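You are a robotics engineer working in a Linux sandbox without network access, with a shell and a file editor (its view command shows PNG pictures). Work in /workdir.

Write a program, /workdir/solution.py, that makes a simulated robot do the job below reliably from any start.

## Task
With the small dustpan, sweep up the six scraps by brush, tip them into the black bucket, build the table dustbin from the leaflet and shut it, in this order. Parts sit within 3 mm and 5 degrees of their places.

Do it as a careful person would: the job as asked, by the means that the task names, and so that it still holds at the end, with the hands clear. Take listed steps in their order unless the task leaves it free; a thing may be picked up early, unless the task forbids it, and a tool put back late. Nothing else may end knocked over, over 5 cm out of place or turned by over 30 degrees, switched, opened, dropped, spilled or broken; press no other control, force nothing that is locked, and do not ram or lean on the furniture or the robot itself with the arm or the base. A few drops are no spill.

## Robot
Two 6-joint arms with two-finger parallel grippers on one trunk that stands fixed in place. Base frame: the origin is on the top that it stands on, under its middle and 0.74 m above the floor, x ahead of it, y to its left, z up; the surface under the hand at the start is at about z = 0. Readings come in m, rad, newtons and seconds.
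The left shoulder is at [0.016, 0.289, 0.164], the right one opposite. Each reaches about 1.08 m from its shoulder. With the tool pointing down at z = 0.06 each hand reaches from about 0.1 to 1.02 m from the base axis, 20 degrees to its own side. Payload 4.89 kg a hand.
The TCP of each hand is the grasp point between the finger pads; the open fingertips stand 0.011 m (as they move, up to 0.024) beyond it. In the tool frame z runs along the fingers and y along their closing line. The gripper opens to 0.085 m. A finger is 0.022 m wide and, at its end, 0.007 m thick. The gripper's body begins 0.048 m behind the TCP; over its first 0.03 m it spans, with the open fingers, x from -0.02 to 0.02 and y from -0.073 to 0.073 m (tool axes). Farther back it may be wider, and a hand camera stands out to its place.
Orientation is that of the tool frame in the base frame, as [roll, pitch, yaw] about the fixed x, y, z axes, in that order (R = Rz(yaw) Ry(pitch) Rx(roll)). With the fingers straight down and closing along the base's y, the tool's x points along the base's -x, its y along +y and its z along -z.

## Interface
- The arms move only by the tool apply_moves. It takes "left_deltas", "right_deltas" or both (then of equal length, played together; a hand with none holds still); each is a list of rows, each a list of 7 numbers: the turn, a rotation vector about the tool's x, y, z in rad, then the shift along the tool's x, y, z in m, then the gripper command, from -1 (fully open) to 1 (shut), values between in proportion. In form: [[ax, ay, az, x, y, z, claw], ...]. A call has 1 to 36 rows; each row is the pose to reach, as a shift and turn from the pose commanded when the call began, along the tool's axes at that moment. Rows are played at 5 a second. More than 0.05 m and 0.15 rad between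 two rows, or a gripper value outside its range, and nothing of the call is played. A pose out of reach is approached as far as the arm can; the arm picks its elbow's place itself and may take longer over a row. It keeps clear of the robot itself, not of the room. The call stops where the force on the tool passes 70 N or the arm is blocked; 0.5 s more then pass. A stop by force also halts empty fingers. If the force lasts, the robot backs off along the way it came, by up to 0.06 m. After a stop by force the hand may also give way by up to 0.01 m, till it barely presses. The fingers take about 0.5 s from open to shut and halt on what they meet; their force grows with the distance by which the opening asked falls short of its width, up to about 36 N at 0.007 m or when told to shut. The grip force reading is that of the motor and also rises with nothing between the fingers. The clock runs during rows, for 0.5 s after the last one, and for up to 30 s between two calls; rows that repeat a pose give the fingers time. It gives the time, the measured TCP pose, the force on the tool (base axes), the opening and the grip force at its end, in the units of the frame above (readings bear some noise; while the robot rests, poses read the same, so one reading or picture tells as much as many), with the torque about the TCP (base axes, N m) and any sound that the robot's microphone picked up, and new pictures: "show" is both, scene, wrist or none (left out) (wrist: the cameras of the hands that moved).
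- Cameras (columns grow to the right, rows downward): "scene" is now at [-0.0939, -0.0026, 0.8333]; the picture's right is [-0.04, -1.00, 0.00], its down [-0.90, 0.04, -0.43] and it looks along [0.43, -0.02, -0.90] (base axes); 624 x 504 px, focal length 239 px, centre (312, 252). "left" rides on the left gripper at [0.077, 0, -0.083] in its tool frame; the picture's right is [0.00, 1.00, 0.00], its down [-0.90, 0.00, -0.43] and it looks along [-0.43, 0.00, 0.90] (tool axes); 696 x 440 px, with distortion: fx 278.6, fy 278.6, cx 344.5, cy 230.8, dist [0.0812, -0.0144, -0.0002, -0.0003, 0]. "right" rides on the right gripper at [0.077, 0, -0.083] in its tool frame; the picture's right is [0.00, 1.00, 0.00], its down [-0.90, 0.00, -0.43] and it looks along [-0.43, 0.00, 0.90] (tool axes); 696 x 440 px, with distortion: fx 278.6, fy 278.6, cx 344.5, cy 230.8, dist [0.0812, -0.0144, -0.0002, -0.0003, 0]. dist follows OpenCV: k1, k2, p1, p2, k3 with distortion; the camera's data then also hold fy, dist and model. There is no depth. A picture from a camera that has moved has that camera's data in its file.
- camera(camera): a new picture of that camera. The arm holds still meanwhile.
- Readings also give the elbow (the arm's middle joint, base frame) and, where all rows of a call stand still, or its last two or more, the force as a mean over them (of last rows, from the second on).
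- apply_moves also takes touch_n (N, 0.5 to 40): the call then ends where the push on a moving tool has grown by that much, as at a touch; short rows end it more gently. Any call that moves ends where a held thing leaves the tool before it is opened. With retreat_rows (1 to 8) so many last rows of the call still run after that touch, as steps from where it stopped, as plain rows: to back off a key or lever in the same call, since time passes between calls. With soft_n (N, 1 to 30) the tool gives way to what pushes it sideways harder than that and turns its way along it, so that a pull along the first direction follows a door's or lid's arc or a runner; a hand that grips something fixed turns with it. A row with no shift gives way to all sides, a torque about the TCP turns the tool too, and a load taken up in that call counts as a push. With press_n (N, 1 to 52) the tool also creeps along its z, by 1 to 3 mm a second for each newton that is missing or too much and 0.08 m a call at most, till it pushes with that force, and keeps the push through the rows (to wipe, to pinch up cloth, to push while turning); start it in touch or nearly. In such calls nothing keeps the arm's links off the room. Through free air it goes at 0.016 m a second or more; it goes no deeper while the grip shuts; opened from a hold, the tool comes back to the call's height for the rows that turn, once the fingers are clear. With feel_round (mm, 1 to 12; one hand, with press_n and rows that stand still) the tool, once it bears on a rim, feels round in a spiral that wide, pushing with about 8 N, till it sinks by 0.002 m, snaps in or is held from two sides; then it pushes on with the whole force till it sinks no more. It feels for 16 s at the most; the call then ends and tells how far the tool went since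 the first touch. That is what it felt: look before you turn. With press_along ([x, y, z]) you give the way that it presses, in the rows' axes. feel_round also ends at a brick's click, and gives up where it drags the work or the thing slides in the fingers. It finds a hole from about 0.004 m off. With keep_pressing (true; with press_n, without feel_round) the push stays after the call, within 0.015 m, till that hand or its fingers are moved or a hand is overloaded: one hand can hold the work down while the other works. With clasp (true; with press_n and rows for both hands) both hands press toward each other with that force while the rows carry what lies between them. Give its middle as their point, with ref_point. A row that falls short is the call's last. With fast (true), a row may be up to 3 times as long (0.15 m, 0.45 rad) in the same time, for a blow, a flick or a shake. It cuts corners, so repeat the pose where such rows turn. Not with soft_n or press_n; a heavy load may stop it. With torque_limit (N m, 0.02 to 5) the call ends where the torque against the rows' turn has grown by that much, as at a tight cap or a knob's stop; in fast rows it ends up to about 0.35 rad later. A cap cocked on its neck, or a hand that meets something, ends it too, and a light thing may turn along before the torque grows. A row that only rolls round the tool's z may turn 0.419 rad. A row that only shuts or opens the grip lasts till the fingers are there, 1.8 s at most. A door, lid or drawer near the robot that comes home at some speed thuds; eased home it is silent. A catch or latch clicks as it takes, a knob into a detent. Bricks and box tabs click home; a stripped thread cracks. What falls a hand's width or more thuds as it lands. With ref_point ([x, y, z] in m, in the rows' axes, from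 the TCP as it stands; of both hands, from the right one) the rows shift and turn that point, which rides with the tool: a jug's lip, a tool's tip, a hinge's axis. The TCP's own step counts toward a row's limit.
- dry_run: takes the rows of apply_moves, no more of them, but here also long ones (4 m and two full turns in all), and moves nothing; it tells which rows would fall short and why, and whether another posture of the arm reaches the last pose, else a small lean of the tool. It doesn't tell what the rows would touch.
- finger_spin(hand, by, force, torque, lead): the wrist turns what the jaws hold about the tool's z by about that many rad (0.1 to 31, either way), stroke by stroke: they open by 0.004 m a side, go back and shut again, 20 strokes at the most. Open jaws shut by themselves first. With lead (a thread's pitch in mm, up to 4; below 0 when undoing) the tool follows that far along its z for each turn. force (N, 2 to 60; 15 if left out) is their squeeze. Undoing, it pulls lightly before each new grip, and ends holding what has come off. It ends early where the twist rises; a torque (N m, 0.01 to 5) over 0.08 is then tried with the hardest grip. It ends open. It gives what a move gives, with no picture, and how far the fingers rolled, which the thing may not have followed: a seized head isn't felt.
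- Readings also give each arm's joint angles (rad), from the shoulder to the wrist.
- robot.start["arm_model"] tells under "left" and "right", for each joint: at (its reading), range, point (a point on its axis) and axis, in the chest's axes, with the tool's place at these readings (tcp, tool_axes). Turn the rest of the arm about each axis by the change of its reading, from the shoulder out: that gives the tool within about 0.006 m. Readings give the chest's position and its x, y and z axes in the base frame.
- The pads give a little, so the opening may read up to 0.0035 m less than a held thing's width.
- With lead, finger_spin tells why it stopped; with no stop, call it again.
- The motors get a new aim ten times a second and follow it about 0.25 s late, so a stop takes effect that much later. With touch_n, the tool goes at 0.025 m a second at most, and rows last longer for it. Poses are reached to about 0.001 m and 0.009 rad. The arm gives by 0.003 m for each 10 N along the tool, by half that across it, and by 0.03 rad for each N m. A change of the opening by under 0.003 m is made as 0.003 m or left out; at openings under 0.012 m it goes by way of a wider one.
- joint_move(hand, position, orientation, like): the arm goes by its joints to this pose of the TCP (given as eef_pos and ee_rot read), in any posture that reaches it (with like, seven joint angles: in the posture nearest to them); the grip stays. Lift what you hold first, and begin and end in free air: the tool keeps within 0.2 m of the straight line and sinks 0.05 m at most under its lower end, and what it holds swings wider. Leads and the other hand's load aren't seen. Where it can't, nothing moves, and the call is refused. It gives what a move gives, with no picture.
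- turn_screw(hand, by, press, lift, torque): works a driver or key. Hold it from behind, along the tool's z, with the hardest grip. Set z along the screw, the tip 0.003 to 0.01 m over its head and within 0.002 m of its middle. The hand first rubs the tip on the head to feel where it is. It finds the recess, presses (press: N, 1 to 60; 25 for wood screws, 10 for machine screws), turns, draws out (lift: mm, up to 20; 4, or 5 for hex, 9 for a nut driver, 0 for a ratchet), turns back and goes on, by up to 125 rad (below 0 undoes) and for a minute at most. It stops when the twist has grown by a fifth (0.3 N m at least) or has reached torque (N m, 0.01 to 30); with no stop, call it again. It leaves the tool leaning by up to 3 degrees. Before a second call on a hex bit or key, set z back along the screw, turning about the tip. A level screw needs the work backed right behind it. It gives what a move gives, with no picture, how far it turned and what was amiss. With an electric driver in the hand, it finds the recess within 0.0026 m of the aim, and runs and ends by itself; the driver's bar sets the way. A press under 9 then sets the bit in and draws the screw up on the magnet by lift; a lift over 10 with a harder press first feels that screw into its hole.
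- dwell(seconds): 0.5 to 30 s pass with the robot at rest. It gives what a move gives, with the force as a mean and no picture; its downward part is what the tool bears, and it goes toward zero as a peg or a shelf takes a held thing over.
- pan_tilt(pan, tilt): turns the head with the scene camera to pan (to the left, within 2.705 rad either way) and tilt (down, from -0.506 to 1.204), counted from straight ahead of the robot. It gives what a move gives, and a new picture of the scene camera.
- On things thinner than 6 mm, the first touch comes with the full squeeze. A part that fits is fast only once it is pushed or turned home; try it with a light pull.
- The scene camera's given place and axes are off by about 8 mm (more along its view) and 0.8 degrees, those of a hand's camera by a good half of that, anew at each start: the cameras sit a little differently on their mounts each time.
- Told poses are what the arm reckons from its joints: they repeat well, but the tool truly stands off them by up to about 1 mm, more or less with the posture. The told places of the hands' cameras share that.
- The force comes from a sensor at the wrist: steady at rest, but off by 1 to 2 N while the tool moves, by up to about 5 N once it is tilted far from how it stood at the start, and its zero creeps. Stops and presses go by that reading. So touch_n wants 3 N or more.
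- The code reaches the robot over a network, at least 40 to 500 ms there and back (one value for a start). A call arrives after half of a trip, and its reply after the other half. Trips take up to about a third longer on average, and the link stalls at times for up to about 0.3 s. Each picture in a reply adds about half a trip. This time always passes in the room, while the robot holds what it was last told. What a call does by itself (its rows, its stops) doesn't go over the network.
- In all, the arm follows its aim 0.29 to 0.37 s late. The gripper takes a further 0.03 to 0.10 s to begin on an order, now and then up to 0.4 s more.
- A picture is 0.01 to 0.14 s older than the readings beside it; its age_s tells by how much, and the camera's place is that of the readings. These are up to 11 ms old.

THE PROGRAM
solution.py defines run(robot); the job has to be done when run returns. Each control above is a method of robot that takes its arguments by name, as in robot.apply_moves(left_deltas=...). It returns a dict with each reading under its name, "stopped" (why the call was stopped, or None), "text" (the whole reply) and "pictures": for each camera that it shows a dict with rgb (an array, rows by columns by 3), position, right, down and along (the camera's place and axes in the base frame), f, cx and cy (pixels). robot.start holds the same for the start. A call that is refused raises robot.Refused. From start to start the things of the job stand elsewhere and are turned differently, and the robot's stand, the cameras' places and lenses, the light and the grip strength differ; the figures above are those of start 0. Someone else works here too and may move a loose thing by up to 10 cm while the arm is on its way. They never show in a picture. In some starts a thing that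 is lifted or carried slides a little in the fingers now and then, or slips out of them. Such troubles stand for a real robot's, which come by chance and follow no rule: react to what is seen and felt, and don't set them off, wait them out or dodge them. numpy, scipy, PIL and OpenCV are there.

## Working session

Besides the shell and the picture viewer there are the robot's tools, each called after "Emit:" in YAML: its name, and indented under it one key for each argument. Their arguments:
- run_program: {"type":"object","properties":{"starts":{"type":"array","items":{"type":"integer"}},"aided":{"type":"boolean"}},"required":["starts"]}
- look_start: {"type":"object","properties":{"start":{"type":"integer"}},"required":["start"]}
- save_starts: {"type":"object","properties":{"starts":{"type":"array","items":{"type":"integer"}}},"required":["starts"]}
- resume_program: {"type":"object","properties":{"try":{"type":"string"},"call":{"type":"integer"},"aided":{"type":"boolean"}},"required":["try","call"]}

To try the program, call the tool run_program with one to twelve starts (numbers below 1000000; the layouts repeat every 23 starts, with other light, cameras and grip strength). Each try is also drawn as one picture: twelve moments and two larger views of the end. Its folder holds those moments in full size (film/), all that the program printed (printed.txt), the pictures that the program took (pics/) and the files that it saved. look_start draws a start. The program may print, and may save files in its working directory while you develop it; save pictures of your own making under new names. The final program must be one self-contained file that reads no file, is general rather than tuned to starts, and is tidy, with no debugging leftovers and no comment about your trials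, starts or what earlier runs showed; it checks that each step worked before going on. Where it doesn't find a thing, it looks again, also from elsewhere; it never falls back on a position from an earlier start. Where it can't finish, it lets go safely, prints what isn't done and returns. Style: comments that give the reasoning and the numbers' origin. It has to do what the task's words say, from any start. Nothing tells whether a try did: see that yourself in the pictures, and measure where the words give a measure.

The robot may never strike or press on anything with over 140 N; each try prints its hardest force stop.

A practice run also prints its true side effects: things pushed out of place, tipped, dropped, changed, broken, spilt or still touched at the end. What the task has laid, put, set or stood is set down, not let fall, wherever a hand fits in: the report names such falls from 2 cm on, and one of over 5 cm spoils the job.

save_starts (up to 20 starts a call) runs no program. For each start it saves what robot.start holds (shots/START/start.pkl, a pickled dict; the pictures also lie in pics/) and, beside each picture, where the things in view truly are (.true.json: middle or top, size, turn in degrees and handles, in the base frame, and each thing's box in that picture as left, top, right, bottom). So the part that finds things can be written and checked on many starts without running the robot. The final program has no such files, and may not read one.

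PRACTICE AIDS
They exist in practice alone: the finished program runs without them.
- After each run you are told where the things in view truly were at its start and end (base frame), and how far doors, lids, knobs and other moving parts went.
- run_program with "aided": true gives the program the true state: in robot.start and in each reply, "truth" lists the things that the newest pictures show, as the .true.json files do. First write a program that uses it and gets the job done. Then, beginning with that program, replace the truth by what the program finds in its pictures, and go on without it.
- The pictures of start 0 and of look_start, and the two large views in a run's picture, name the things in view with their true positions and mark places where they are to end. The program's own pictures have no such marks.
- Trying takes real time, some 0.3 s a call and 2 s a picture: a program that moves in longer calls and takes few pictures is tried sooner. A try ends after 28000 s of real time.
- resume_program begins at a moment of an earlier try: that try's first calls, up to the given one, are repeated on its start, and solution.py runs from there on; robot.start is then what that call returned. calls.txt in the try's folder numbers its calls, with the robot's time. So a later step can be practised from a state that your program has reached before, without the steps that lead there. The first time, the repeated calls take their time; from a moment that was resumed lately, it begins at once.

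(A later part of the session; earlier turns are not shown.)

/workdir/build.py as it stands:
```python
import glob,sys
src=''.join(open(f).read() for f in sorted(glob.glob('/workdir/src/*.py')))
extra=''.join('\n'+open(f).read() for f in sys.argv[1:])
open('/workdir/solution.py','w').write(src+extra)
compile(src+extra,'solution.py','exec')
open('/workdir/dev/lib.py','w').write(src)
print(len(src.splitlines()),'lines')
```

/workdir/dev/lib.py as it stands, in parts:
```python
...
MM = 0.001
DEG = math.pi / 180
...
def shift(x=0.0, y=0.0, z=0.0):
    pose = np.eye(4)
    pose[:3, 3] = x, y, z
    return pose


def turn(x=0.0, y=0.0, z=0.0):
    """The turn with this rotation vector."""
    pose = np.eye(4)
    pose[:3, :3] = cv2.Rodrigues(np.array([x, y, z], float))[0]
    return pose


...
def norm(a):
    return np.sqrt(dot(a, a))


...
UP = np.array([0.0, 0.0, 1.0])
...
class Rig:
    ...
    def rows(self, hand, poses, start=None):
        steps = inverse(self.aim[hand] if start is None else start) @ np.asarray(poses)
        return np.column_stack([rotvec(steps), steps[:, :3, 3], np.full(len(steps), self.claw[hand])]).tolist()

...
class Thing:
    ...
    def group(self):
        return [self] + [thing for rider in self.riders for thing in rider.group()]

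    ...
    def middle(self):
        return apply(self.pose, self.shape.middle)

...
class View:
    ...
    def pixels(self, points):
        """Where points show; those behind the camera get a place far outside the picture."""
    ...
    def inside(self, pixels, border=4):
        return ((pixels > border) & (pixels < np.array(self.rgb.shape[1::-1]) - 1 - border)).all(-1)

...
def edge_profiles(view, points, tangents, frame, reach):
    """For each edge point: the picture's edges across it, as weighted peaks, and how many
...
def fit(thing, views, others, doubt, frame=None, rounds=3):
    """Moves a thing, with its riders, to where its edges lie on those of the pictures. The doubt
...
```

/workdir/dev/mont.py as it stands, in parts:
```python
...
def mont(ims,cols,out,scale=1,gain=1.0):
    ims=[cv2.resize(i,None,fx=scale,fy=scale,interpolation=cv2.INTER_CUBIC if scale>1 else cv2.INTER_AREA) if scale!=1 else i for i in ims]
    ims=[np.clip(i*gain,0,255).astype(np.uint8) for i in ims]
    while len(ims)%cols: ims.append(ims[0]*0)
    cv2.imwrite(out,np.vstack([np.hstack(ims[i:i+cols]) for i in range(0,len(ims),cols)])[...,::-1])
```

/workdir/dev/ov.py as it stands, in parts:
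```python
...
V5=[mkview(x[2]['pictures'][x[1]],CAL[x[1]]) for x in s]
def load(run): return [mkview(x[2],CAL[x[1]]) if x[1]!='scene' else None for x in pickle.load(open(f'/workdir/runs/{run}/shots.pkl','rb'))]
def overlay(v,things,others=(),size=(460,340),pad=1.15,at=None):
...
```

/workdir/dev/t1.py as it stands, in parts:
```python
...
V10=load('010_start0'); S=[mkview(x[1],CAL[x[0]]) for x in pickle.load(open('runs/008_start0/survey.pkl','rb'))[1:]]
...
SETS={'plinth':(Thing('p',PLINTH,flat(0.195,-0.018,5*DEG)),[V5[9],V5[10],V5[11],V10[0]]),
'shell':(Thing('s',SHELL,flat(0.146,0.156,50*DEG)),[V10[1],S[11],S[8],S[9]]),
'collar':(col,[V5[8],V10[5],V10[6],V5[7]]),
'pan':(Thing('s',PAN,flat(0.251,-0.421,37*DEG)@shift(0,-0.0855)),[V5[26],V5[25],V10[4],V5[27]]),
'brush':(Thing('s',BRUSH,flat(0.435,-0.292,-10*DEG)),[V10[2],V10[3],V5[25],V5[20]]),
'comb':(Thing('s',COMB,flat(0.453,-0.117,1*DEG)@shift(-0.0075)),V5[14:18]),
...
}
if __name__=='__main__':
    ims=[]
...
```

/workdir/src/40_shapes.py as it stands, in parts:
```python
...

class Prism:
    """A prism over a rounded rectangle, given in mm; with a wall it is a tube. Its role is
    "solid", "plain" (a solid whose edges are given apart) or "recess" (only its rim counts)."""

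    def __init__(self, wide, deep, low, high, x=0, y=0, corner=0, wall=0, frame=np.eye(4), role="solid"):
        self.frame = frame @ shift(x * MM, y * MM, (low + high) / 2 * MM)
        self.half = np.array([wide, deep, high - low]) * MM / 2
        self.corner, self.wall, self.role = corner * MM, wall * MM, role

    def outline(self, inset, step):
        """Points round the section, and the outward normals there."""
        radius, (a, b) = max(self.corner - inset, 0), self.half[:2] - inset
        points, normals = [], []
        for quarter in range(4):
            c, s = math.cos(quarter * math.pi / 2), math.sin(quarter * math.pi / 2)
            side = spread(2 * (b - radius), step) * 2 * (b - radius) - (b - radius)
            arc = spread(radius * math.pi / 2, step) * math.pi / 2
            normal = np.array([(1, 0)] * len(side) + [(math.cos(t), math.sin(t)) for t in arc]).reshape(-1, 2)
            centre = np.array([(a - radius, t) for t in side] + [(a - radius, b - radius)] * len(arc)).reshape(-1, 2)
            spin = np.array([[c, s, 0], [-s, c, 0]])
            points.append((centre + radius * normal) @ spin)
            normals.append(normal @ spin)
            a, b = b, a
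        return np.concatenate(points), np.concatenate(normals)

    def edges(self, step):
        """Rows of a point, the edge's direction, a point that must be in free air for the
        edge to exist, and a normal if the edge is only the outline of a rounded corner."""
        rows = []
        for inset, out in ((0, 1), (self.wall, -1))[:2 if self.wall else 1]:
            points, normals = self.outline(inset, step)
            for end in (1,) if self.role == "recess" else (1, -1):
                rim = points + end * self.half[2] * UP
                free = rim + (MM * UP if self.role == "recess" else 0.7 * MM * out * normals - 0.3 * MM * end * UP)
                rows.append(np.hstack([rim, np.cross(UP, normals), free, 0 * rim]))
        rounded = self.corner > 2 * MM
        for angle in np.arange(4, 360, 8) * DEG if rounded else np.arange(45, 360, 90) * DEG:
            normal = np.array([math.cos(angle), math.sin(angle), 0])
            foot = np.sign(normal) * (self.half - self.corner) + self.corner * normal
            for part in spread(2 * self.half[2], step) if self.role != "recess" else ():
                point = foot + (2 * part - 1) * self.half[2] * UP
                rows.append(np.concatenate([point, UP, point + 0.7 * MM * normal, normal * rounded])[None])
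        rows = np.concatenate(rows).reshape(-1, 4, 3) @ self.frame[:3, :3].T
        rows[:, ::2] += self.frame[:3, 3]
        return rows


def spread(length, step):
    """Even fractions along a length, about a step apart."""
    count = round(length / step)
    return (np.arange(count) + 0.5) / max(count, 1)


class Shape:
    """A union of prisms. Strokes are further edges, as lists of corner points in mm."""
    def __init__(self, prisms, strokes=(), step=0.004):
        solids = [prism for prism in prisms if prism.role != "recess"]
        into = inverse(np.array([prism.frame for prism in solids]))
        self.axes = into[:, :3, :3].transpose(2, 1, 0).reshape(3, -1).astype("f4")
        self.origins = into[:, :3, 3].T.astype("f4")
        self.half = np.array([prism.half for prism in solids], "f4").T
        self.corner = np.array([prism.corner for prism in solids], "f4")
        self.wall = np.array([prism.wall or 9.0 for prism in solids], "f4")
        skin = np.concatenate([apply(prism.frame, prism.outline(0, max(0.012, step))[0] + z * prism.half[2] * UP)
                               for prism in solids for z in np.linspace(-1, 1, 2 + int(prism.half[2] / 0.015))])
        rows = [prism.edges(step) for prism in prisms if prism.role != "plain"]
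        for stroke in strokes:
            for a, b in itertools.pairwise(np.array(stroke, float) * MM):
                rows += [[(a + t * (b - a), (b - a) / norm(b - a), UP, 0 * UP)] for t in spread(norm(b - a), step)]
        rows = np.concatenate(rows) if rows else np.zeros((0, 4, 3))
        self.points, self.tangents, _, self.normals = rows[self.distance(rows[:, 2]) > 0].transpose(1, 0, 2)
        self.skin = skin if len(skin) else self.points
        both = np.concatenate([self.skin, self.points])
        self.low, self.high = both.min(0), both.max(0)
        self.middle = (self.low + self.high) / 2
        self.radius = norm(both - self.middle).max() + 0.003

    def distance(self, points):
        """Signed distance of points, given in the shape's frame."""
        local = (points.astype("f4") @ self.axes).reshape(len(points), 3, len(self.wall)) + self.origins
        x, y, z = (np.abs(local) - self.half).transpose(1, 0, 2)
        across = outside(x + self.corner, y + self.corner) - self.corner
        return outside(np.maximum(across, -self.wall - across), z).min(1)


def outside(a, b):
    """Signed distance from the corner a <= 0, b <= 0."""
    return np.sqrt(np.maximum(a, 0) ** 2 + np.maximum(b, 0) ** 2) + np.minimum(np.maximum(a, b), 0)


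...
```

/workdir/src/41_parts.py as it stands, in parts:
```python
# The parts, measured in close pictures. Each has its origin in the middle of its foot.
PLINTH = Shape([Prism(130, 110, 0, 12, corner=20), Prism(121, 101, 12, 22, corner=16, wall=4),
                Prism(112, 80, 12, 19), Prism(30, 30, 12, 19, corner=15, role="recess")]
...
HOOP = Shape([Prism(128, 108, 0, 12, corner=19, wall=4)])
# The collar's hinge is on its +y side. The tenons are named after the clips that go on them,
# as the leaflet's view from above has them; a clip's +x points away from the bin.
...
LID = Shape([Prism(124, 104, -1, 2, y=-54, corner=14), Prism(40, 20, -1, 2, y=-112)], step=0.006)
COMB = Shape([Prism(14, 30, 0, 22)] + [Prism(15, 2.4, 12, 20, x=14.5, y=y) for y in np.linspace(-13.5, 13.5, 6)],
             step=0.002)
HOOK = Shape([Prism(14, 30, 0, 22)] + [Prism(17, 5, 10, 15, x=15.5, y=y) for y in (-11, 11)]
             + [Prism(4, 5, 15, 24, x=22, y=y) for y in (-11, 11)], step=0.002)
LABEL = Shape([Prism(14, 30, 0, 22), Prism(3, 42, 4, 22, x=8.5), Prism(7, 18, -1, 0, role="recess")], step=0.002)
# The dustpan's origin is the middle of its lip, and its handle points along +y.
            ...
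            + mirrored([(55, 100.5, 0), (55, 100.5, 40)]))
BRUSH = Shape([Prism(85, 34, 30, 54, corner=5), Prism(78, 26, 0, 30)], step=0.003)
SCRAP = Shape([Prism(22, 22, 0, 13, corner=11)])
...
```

View /workdir/pics/t1.png

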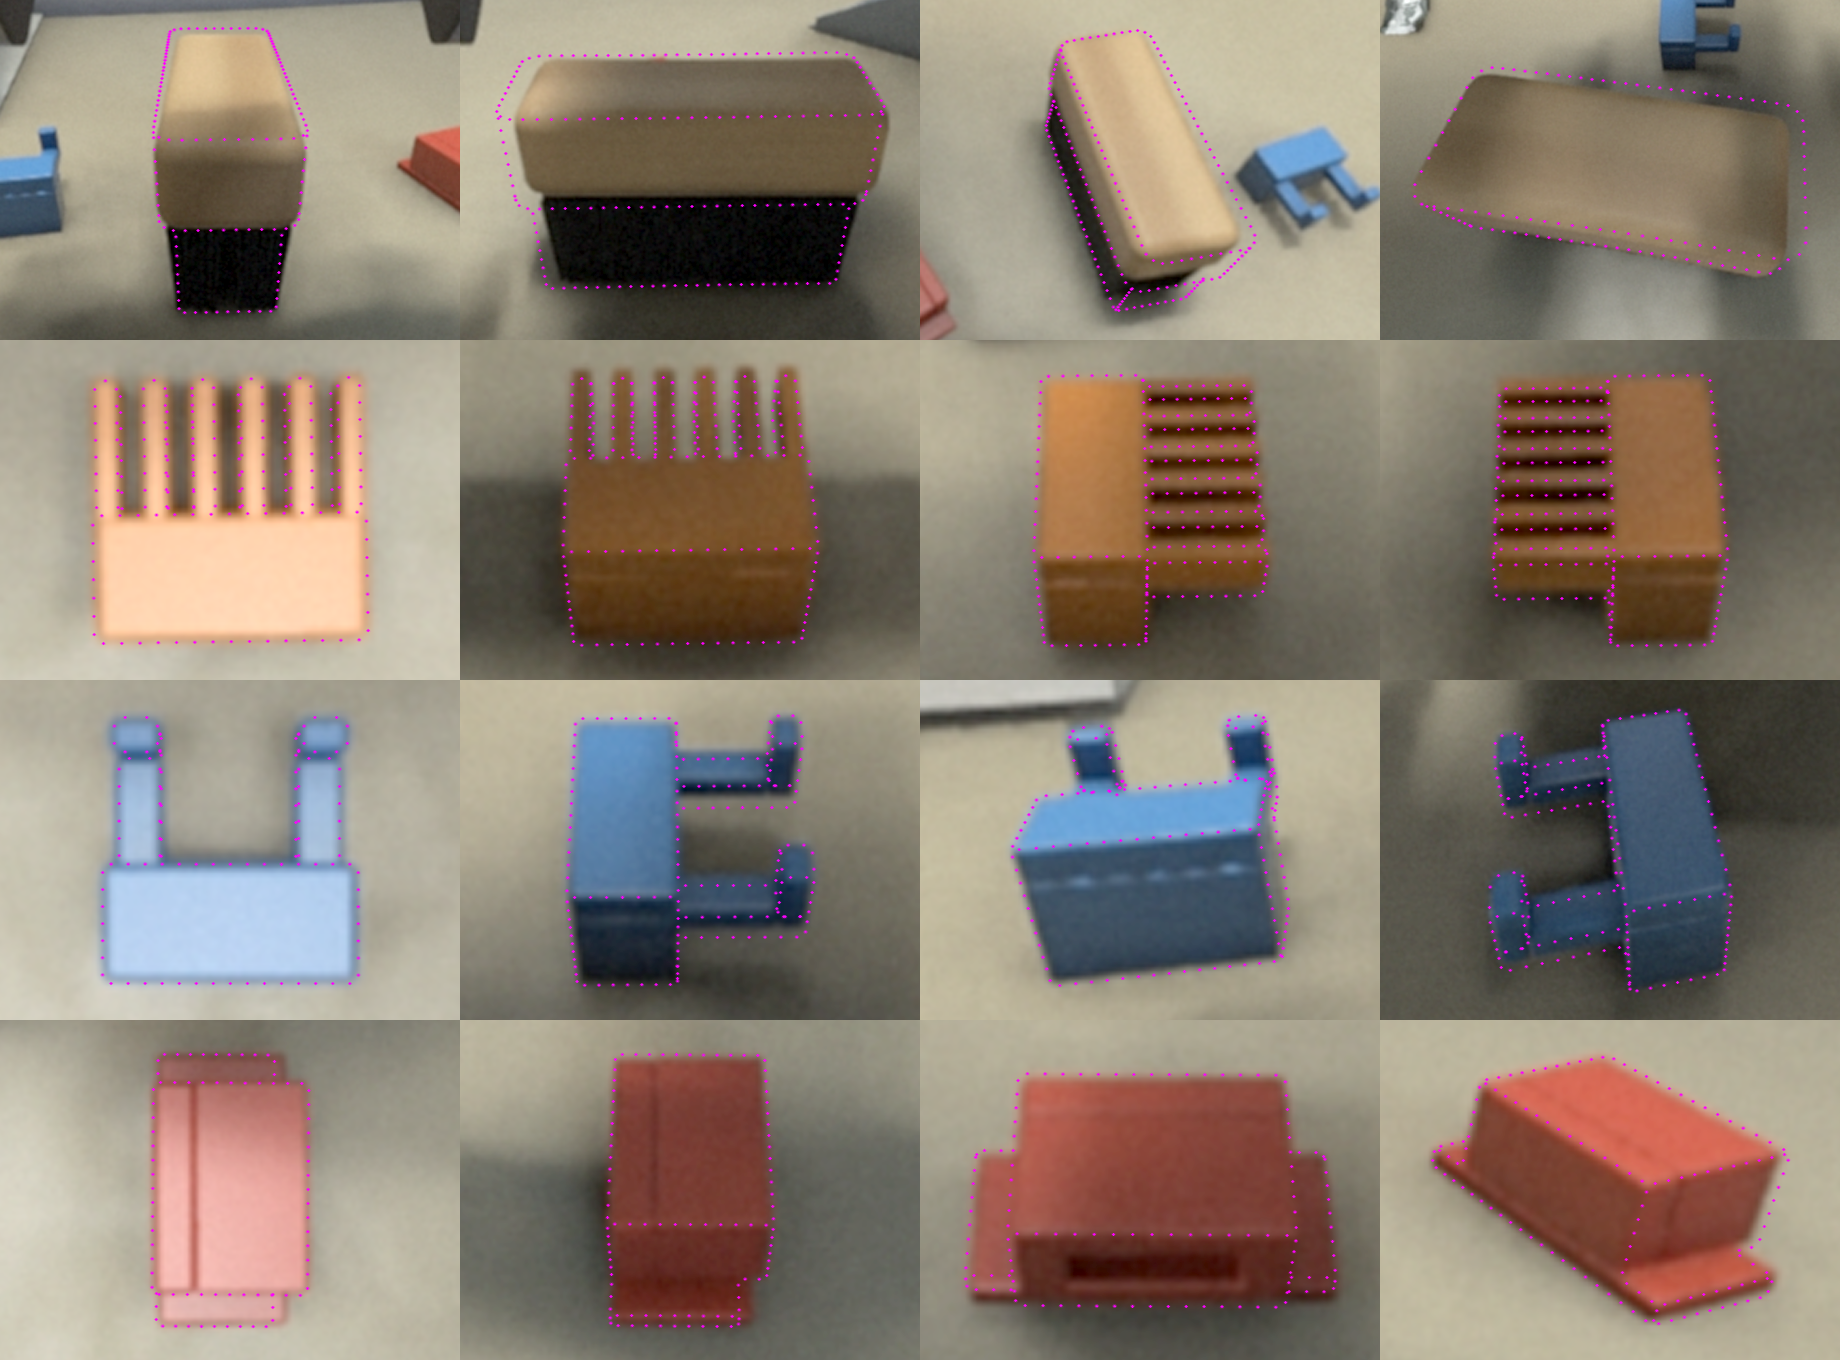

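View /workdir/pics/t.png

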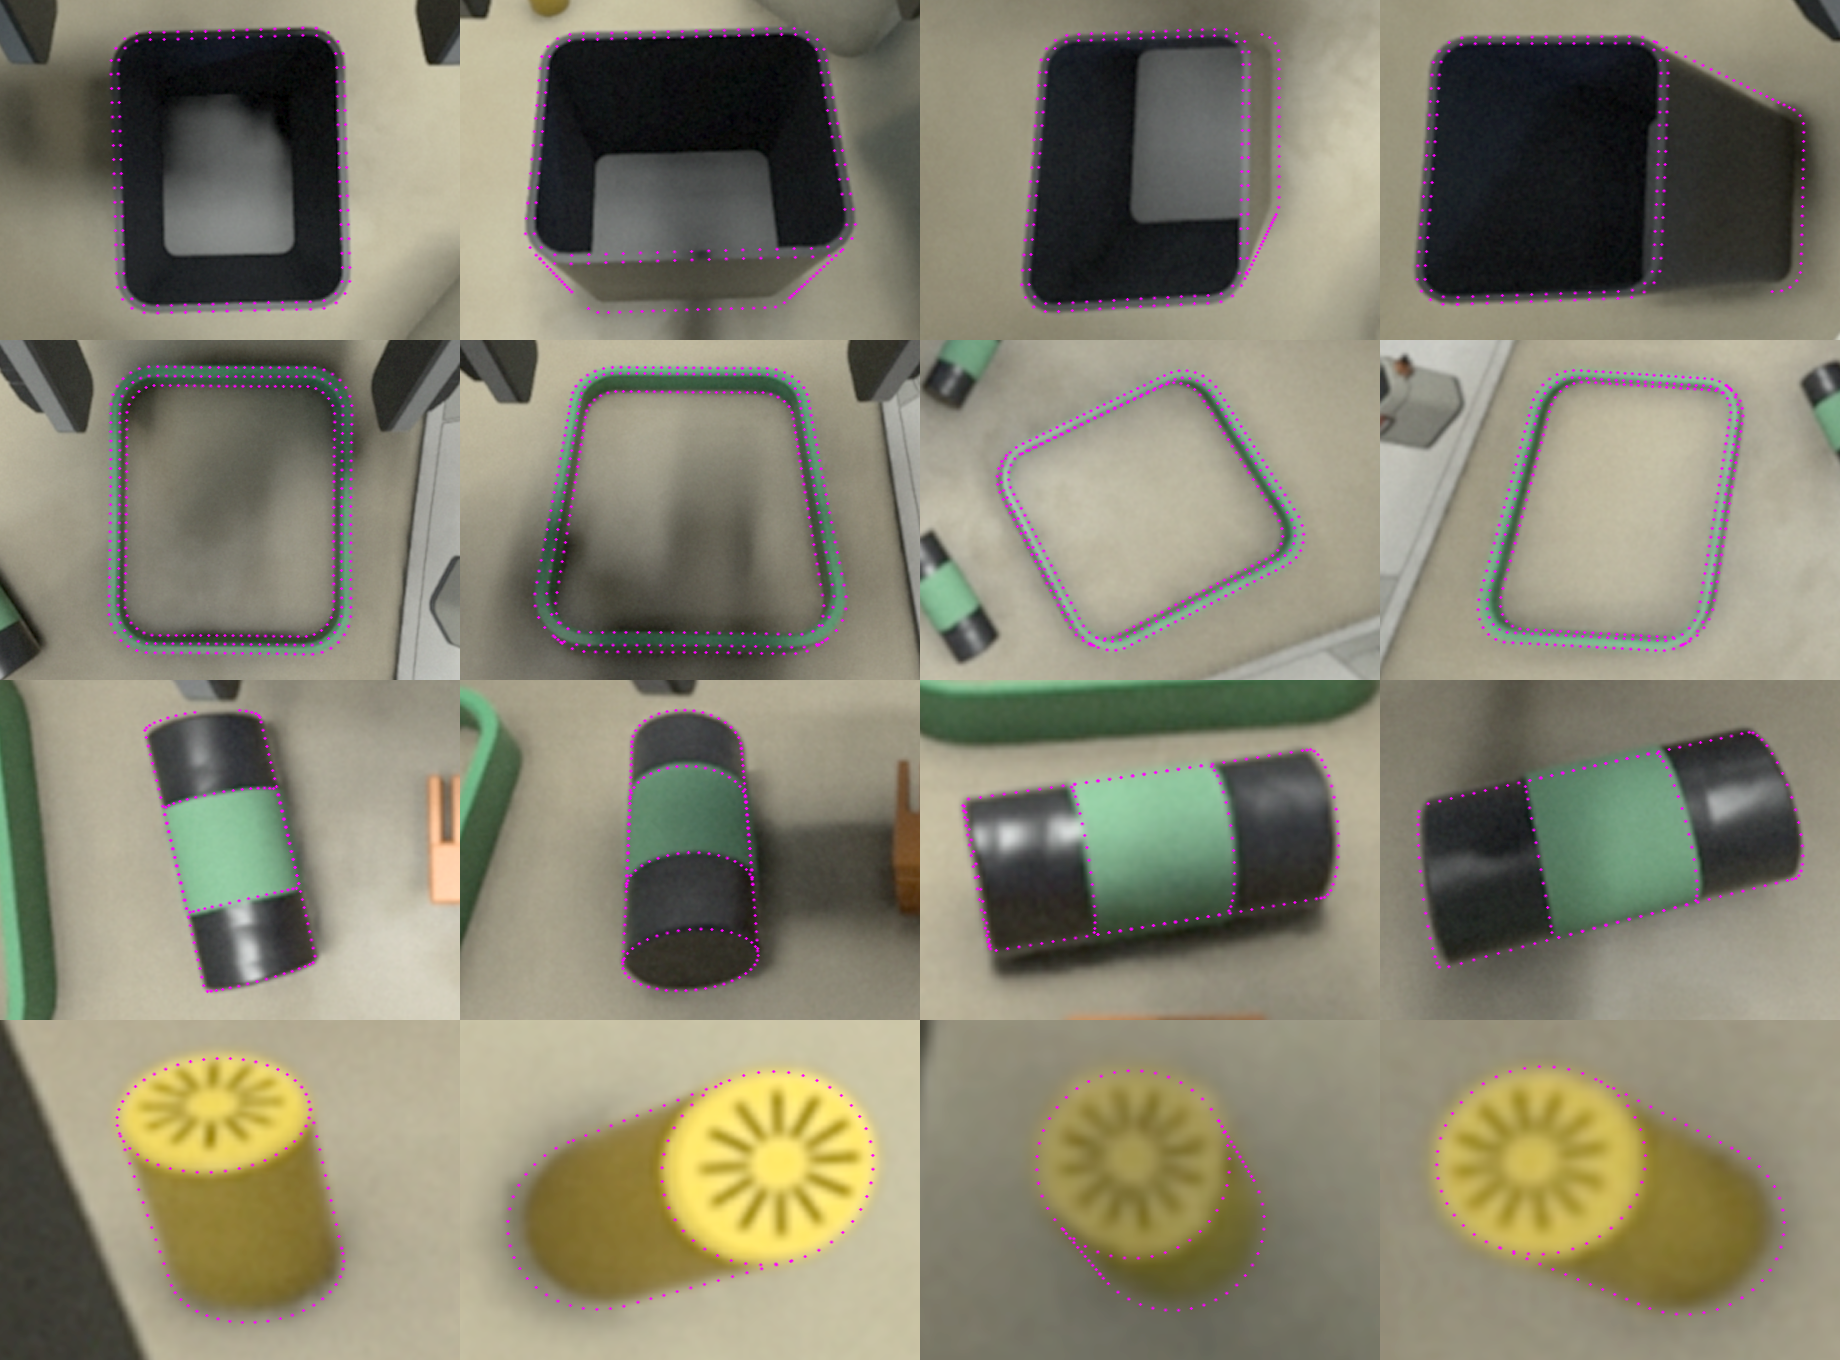

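```bash
cd /workdir && python3 - <<'EOF'
import re
s=open('src/40_shapes.py').read()
old=s[s.index('class Prism'):s.index('    def outline')]
new='''class Prism:
    """A prism over a rounded rectangle, given in mm; with a wall it is a tube, and with a taper
    its foot is set in by that much. Its role is "solid", "plain" (a solid whose edges are given
    apart) or "recess" (only its upper rim counts)."""

    def __init__(self, wide, deep, low, high, x=0, y=0, corner=0, wall=0, taper=0, frame=np.eye(4), role="solid"):
        self.frame = frame @ shift(x * MM, y * MM, (low + high) / 2 * MM)
        self.half = np.array([wide, deep, high - low]) * MM / 2
        self.corner, self.wall, self.taper, self.role = corner * MM, wall * MM, taper * MM, role

'''
s=s.replace(old,new)
old=s[s.index('        rows = []\n        for inset, out'):s.index('        rows = np.concatenate(rows).reshape(-1, 4, 3)')]
new='''        rows = []
        for inset, out in ((0, 1), (self.wall, -1))[:2 if self.wall else 1]:
            for end in (1,) if self.role == "recess" else (1, -1):
                points, normals = self.outline(inset + self.taper * (end < 0), step)
                rim = points + end * self.half[2] * UP
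                free = rim + (MM * UP if self.role == "recess" else 0.7 * MM * out * normals - 0.3 * MM * end * UP)
                rows.append(np.hstack([rim, np.cross(UP, normals), free, 0 * rim]))
        rounded = self.corner > 2 * MM
        for angle in np.arange(4, 360, 8) * DEG if rounded else np.arange(45, 360, 90) * DEG:
            normal = np.array([math.cos(angle), math.sin(angle), 0])
            top = np.sign(normal) * (self.half - self.corner) + self.corner * normal + self.half[2] * UP
            rise = 2 * self.half[2] * UP + self.taper * normal
            facing = rounded * np.cross(np.cross(UP, normal), rise) / norm(rise)
            for part in spread(2 * self.half[2], step) if self.role != "recess" else ():
                point = top - part * rise
                rows.append(np.concatenate([point, rise / norm(rise), point + 0.7 * MM * normal, facing])[None])
'''
s=s.replace(old,new)
s=s.replace('''        self.wall = np.array([prism.wall or 9.0 for prism in solids], "f4")
''','''        self.wall = np.array([prism.wall or 9.0 for prism in solids], "f4")
        self.slope = np.array([prism.taper / prism.half[2] / 2 for prism in solids], "f4")
''')
s=s.replace('''        across = outside(x + self.corner, y + self.corner) - self.corner
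''','''        inset = self.slope * np.clip(self.half[2] - local[:, 2], 0, 2 * self.half[2])
        across = outside(x + self.corner, y + self.corner) - self.corner + inset
''')
open('src/40_shapes.py','w').write(s)
EOF
python3 build.py
cat > dev/tune.py <<'EOF'
from t1 import *
ALL=V5+[v for v in V10[:7] if v]+S
def near(t,maxd,n=12):
    c=[(norm(v.camera[:3,3]-t.middle()),i) for i,v in enumerate(ALL) if v.inside(v.pixels(t.middle()),50) and len(v.edges(t.group(),[])[0])>40]
    return [ALL[i] for d,i in sorted(c)[:n] if d<maxd]
def score(t,vs):
    W=[]
    for v in vs:
        P,T=v.edges(t.group(),[])
        if len(P)<6: continue
        w,pl,_=edge_profiles(v,P,T,np.eye(4),6)
        W.append((w*np.exp(-0.5*(pl/0.8)**2)).max(1))
    return np.concatenate(W).mean()
def tune(name,make,P,maxd=0.3,rng=4,vs=None,post=None):
    t=SETS[name][0]; t.shape=make(**P); vs=vs or near(t,maxd); P0=dict(P)
    def ev(Q):
        t.shape=make(**Q)
        if post: post(t,**Q)
        return score(t,vs)
    for it,st in enumerate((1,1,0.5,0.5)):
        ev(P); fit(t,vs,[],[.001,.001,0,0,0,.01]); best=ev(P)
        for k in P:
            for sg in (1,-1):
                moved=False
                while True:
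                    c=[(ev(dict(P,**{k:P[k]+sg*st*m})),m) for m in (1,2) if abs(P[k]+sg*st*m-P0[k])<=rng]
                    if not c or max(c)[0]<=best+2e-4: break
                    best=max(c)[0]; P[k]+=sg*st*max(c)[1]; moved=True
                if moved: break
    print(name,len(vs),round(ev(P0),3),round(ev(P),3),P,flush=True)
    return t
if __name__=='__main__':
  for n in sys.argv[1:]:
    if n=='plinth': tune(n,lambda w,d,c,h,tp,sw,sd,sc,sh,wall,stp,iw,idp,ih,r,pw,pd,px:Shape([Prism(w,d,0,h,corner=c,taper=tp),Prism(sw,sd,h,sh,corner=sc,wall=wall,taper=stp),Prism(iw,idp,h,ih),Prism(r,r,12,ih,corner=r/2,role='recess')]+[Prism(pw,pd,12,ih,x=x,role='recess') for x in(-px,px)]),
        dict(w=130,d=110,c=20,h=12,tp=0,sw=121,sd=101,sc=16,sh=22,wall=4,stp=-1,iw=112,idp=80,ih=19,r=30,pw=28,pd=62,px=38))
    if n=='shell': tune(n,lambda w,d,h,c,wall,tp,fw,fd,fl,fh,fc,lh,lw:Shape([Prism(w,d,0,h,corner=c,wall=wall,taper=tp),Prism(fw,fd,fl,fh,corner=fc,wall=4),Prism(126,106,30,lh,corner=18,wall=lw)],step=0.006),
        dict(w=130,d=110,h=138,c=20,wall=2.5,tp=0,fw=137,fd=117,fl=124,fh=128,fc=23,lh=34,lw=12),0.45)
    if n=='bucket': tune(n,lambda w,d,h,c,wall,tp,fw,fd,fc:Shape([Prism(w,d,0,h,corner=c,wall=wall,taper=tp),Prism(w-2*tp-4,d-2*tp-4,0,3,corner=9,role='plain'),Prism(fw,fd,0,3,corner=fc,role='recess')],step=0.006),
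        dict(w=118,d=98,h=114,c=14,wall=3,tp=3,fw=105,fd=85,fc=8),0.45)
    if n=='hoop': tune(n,lambda w,d,h,c,wall,tp:Shape([Prism(w,d,0,h,corner=c,wall=wall,taper=tp)]),dict(w=128,d=108,h=12,c=19,wall=4,tp=0),0.35)
    if n=='pod': tune(n,lambda w,h,tp:Shape([Prism(w,w,0,h,corner=w/2,taper=tp)],step=0.002),dict(w=28,h=24,tp=1),0.45)
    if n=='hook': tune(n,lambda w,d,h,pl,pw,lo,hi,py,tw,th,bl:Shape([Prism(w,d,bl,h)]+[Prism(pl,pw,lo,hi,x=7+pl/2,y=y) for y in(-py,py)]+[Prism(tw,pw,hi,th,x=7+pl-tw/2,y=y) for y in(-py,py)],step=0.002),dict(w=14,d=30,h=22,pl=17,pw=5,lo=14,hi=18,py=11,tw=4,th=24,bl=0),0.2)
    if n=='comb': tune(n,lambda w,d,h,pl,pw,lo,hi,py:Shape([Prism(w,d,0,h)]+[Prism(pl,pw,lo,hi,x=7+pl/2,y=y) for y in np.linspace(-py,py,6)],step=0.002),dict(w=14,d=30,h=22,pl=15,pw=2.5,lo=12,hi=20,py=13.5),0.2)
    if n=='label': tune(n,lambda w,d,h,pw,lo,hi,sw,sd:Shape([Prism(w,d,0,h),Prism(3,pw,lo,hi,x=8.5),Prism(sw,sd,-1,0,frame=turn(x=math.pi),role='recess')],step=0.002),dict(w=14,d=30,h=22,pw=42,lo=2,hi=22,sw=7,sd=18),0.2)
    if n=='brush': tune(n,lambda w,d,lo,hi,c,tp,bw,bd,bt:Shape([Prism(w,d,lo,hi,corner=c,taper=tp),Prism(bw,bd,0,lo,taper=bt)],step=0.003),dict(w=83,d=33,lo=31,hi=53,c=5,tp=0,bw=76,bd=28,bt=0),0.3)
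EOF
(python3 dev/tune.py plinth hoop pod hook comb > /tmp/a.txt 2>&1 &  python3 dev/tune.py shell bucket label brush > /tmp/b.txt 2>&1; wait); cat /tmp/a.txt /tmp/b.txt
```

```text
661 lines
plinth 5 0.504 0.737 {'w': 130, 'd': 110, 'c': 22, 'h': 11.5, 'tp': 0.5, 'sw': 121, 'sd': 99.5, 'sc': 18.0, 'sh': 22.0, 'wall': 4, 'stp': -1, 'iw': 111.5, 'idp': 80.5, 'ih': 20.5, 'r': 30.0, 'pw': 27.5, 'pd': 62, 'px': 38}
hoop 3 0.62 0.754 {'w': 129.0, 'd': 108.5, 'h': 11.5, 'c': 22.0, 'wall': 4.5, 'tp': -0.5}
pod 12 0.814 0.861 {'w': 28, 'h': 24, 'tp': 2}
/workdir/dev/lib.py:386: RuntimeWarning: invalid value encountered in scalar divide
  self.slope = np.array([prism.taper / prism.half[2] / 2 for prism in solids], "f4")
/workdir/dev/lib.py:360: RuntimeWarning: invalid value encountered in divide
  facing = rounded * np.cross(np.cross(UP, normal), rise) / norm(rise)
Traceback (most recent call last):
  File "/workdir/dev/tune.py", line 42, in <module>
    if n=='hook': tune(n,lambda w,d,h,pl,pw,lo,hi,py,tw,th,bl:Shape([Prism(w,d,bl,h)]+[Prism(pl,pw,lo,hi,x=7+pl/2,y=y) for y in(-py,py)]+[Prism(tw,pw,hi,th,x=7+pl-tw/2,y=y) for y in(-py,py)],step=0.002),dict(w=14,d=30,h=22,pl=17,pw=5,lo=14,hi=18,py=11,tw=4,th=24,bl=0),0.2)
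                  ~~~~^^^^^^^^^^^^^^^^^^^^^^^^^^^^^^^^^^^^^^^^^^^^^^^^^^^^^^^^^^^^^^^^^^^^^^^^^^^^^^^^^^^^^^^^^^^^^^^^^^^^^^^^^^^^^^^^^^^^^^^^^^^^^^^^^^^^^^^^^^^^^^^^^^^^^^^^^^^^^^^^^^^^^^^^^^^^^^^^^^^^^^^^^^^^^^^^^^^^^^^^^^^^^^^^^^^^^^^^^^^^^^^^^^^^^^^^^^^^^^^^^^^^^^^^^^^
  File "/workdir/dev/tune.py", line 26, in tune
    c=[(ev(dict(P,**{k:P[k]+sg*st*m})),m) for m in (1,2) if abs(P[k]+sg*st*m-P0[k])<=rng]
        ~~^^^^^^^^^^^^^^^^^^^^^^^^^^^^
  File "/workdir/dev/tune.py", line 19, in ev
    return score(t,vs)
  File "/workdir/dev/tune.py", line 13, in score
    return np.concatenate(W).mean()
           ~~~~~~~~~~~~~~^^^
ValueError: need at least one array to concatenate
/workdir/dev/lib.py:386: RuntimeWarning: invalid value encountered in scalar divide
  self.slope = np.array([prism.taper / prism.half[2] / 2 for prism in solids], "f4")
/workdir/dev/lib.py:360: RuntimeWarning: invalid value encountered in divide
  facing = rounded * np.cross(np.cross(UP, normal), rise) / norm(rise)
Traceback (most recent call last):
  File "/workdir/dev/tune.py", line 36, in <module>
    if n=='shell': tune(n,lambda w,d,h,c,wall,tp,fw,fd,fl,fh,fc,lh,lw:Shape([Prism(w,d,0,h,corner=c,wall=wall,taper=tp),Prism(fw,fd,fl,fh,corner=fc,wall=4),Prism(126,106,30,lh,corner=18,wall=lw)],step=0.006),
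                   ~~~~^^^^^^^^^^^^^^^^^^^^^^^^^^^^^^^^^^^^^^^^^^^^^^^^^^^^^^^^^^^^^^^^^^^^^^^^^^^^^^^^^^^^^^^^^^^^^^^^^^^^^^^^^^^^^^^^^^^^^^^^^^^^^^^^^^^^^^^^^^^^^^^^^^^^^^^^^^^^^^^^^^^^^^^^^^^^^^^^^^^^^^^^^
  File "/workdir/dev/tune.py", line 26, in tune
    c=[(ev(dict(P,**{k:P[k]+sg*st*m})),m) for m in (1,2) if abs(P[k]+sg*st*m-P0[k])<=rng]
        ~~^^^^^^^^^^^^^^^^^^^^^^^^^^^^
  File "/workdir/dev/tune.py", line 19, in ev
    return score(t,vs)
  File "/workdir/dev/tune.py", line 13, in score
    return np.concatenate(W).mean()
           ~~~~~~~~~~~~~~^^^
ValueError: need at least one array to concatenate
```

```bash
cd /workdir && sed -i 's/return np.concatenate(W).mean()/return np.concatenate(W).mean() if W else 0/' dev/tune.py && (python3 -W ignore dev/tune.py hook comb label > /tmp/a.txt 2>&1 &  python3 -W ignore dev/tune.py shell bucket brush > /tmp/b.txt 2>&1; wait); cat /tmp/a.txt /tmp/b.txt; python3 - <<'EOF'
import json,glob
for t in json.load(open(glob.glob('/workdir/shots/0/pics/*scene.true.json')[0])):
    print({k:v for k,v in t.items() if k not in('box',)})
EOF
```

```text
hook 8 0.587 0.706 {'w': 14, 'd': 30, 'h': 21.5, 'pl': 17, 'pw': 5.5, 'lo': 16, 'hi': 16.5, 'py': 11, 'tw': 4, 'th': 23, 'bl': 1}
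comb 5 0.566 0.77 {'w': 13.5, 'd': 29.5, 'h': 21.5, 'pl': 14.5, 'pw': 3.0, 'lo': 14, 'hi': 21.5, 'py': 13.5}
label 3 0.698 0.798 {'w': 12, 'd': 30, 'h': 22, 'pw': 41.5, 'lo': 2, 'hi': 21.5, 'sw': 7, 'sd': 18}
shell 12 0.565 0.712 {'w': 129, 'd': 109.0, 'h': 139, 'c': 22.0, 'wall': 3.0, 'tp': -0.5, 'fw': 137, 'fd': 116.5, 'fl': 124, 'fh': 128, 'fc': 25.0, 'lh': 30.5, 'lw': 12}
bucket 11 0.534 0.761 {'w': 118.0, 'd': 98, 'h': 114.5, 'c': 17.5, 'wall': 3.5, 'tp': 5, 'fw': 107, 'fd': 86, 'fc': 8}
brush 10 0.417 0.601 {'w': 83.5, 'd': 33.0, 'lo': 31.5, 'hi': 52, 'c': 3.5, 'tp': 0, 'bw': 77.5, 'bd': 29.0, 'bt': 2}Traceback (most recent call last):
  File "<stdin>", line 3, in <module>
AttributeError: 'str' object has no attribute 'items'
```

```bash
cd /workdir && python3 - <<'EOF'
import json,glob
d=json.load(open(glob.glob('/workdir/shots/0/pics/*scene.true.json')[0]))
d=d if isinstance(d,list) else [v for v in d.values() if isinstance(v,list)][0]
for t in d: print({k:v for k,v in t.items() if 'box' not in k})
s=open('src/41_parts.py').read()
a=s.index('PLINTH ='); b=s.index('# The collar')
s=s[:a]+'''PLINTH = Shape([Prism(130, 110, 0, 12, corner=22), Prism(120, 100, 12, 22, corner=17, wall=4, taper=-1),
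                Prism(112, 80, 12, 20.5), Prism(30, 30, 12, 20.5, corner=15, role="recess")]
               + [Prism(27.5, 62, 12, 20.5, x=x, role="recess") for x in (-38, 38)])
LYING = shift(z=0.0125) @ turn(x=math.pi / 2)
ROLL = Shape([Prism(25, 25, -30, 30, corner=12.5, frame=LYING),
              Prism(25, 25, -12, 12, corner=12.5, frame=LYING)], step=0.002)
POD = Shape([Prism(28, 28, 0, 24, corner=14, taper=2)], step=0.002)
SHELL = Shape([Prism(130, 110, 0, 138, corner=22, wall=3), Prism(137, 117, 124, 128, corner=25, wall=4),
               Prism(126, 106, 30, 34, corner=20, wall=12)], step=0.006)
BUCKET = Shape([Prism(118, 98, 0, 114, corner=17, wall=3, taper=5), Prism(106, 86, 0, 3, corner=10, role="plain"),
                Prism(104, 84, 0, 3, corner=9, role="recess")], step=0.006)
HOOP = Shape([Prism(129, 109, 0, 12, corner=22, wall=4)])
'''+s[b:]
s=s.replace("Prism(15, 2.4, 12, 20, x=14.5, y=y)","Prism(15, 2.8, 13.5, 21.5, x=14.5, y=y)")
s=s.replace("[Prism(17, 5, 10, 15, x=15.5, y=y) for y in (-11, 11)]","[Prism(17, 5, 13.5, 17, x=15.5, y=y) for y in (-11, 11)]").replace("Prism(4, 5, 15, 24, x=22, y=y)","Prism(4, 5, 17, 24, x=22, y=y)")
s=s.replace('''Prism(3, 42, 4, 22, x=8.5), Prism(7, 18, -1, 0, role="recess")], step=0.002)''','''Prism(2.5, 42, 2, 22, x=8.25),
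               Prism(7, 18, -1, 0, frame=turn(x=math.pi), role="recess")], step=0.002)''')
s=s.replace("BRUSH = Shape([Prism(85, 34, 30, 54, corner=5), Prism(78, 26, 0, 30)], step=0.003)","BRUSH = Shape([Prism(84, 33.5, 31, 53, corner=4), Prism(77, 28, 0, 31, taper=1)], step=0.003)")
open('src/41_parts.py','w').write(s)
EOF
python3 build.py; cat > dev/t2.py <<'EOF'
from t1 import *
ims=[]
for n in sys.argv[1:]:
    t,vs=SETS[n]; q=fit(t,vs,[],[.002,.002,0,0,0,.03]); print(n,q)
    ims+=[overlay(v,[t],size=(620,480),pad=1.05) for v in vs[:3]]
mont(ims,3,'pics/t.png')
EOF
python3 dev/t2.py collar pan
```

```text
{'name': 'small dustpan', 'centre': [0.251, -0.421, 0.02], 'size': [0.11, 0.171, 0.04], 'yaw': 37.0, 'tilt': 0, 'foot_top_z': [0.0, 0.04]}
{'name': 'black bucket', 'centre': [0.264, 0.343, 0.057], 'size': [0.118, 0.098, 0.114], 'yaw': -178.0, 'tilt': 0, 'foot_top_z': [0.0, 0.114]}
{'name': 'bin plinth', 'centre': [0.195, -0.018, 0.011], 'size': [0.13, 0.11, 0.022], 'yaw': -175.0, 'tilt': 0, 'foot_top_z': [0.0, 0.022]}
{'name': 'small bag roll', 'centre': [0.338, 0.001, 0.013], 'size': [0.025, 0.06, 0.025], 'yaw': -141.0, 'tilt': 0, 'foot_top_z': [0.0, 0.025]}
{'name': 'small bag roll', 'centre': [0.451, -0.056, 0.013], 'size': [0.025, 0.06, 0.025], 'yaw': 103.0, 'tilt': 0, 'foot_top_z': [0.0, 0.025]}
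{'name': 'charcoal pod', 'centre': [0.357, 0.184, 0.012], 'size': [0.028, 0.028, 0.024], 'yaw': 12.0, 'tilt': 0, 'foot_top_z': [0.0, 0.024]}
{'name': 'liner hoop', 'centre': [0.444, 0.058, 0.006], 'size': [0.128, 0.108, 0.012], 'yaw': -84.0, 'tilt': 0, 'foot_top_z': [0.0, 0.012]}
{'name': 'bin shell', 'centre': [0.146, 0.156, 0.069], 'size': [0.137, 0.117, 0.138], 'yaw': 50.0, 'tilt': 0, 'foot_top_z': [0.0, 0.138]}
{'name': 'lid collar', 'centre': [0.502, 0.404, 0.018], 'size': [0.186, 0.145, 0.036], 'yaw': 39.0, 'tilt': 0, 'foot_top_z': [0.0, 0.036]}
{'name': 'brush comb', 'centre': [0.453, -0.117, 0.011], 'size': [0.029, 0.03, 0.022], 'yaw': 1.0, 'tilt': 0, 'foot_top_z': [0.0, 0.022]}
{'name': 'brush hook', 'centre': [0.458, -0.225, 0.012], 'size': [0.031, 0.03, 0.024], 'yaw': 180.0, 'tilt': 0, 'foot_top_z': [0.0, 0.024]}
{'name': 'label clip', 'centre': [0.443, -0.381, 0.009], 'size': [0.042, 0.018, 0.022], 'yaw': -169.0, 'tilt': 90, 'foot_top_z': [0.0, 0.018]}
{'name': 'hand brush', 'centre': [0.435, -0.292, 0.042], 'size': [0.085, 0.034, 0.024], 'yaw': -10.0, 'tilt': 0, 'foot_top_z': [0.03, 0.054]}
{'name': 'bristles', 'centre': [0.433, -0.301, 0.015], 'moves': 'turns', 'axis': [0.98, -0.17, 0.0], 'pivot': [0.433, -0.301, 0.03], 'now': -0.0, 'shut_open': [-45.0, 45.0]}
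{'name': 'bristles', 'centre': [0.436, -0.284, 0.015], 'moves': 'turns', 'axis': [0.98, -0.17, 0.0], 'pivot': [0.436, -0.284, 0.03], 'now': -0.0, 'shut_open': [-45.0, 45.0]}
{'name': 'leaflet', 'centre': [0.625, 0.004, 0.133], 'size': [0.42, 0.193, 0.265], 'yaw': -91.0, 'tilt': 0, 'foot_top_z': [0.0, 0.265]}
663 lines
collar (np.float64(0.3727204639913301), 1974)
pan (np.float64(0.4373066467200569), 1219)
```

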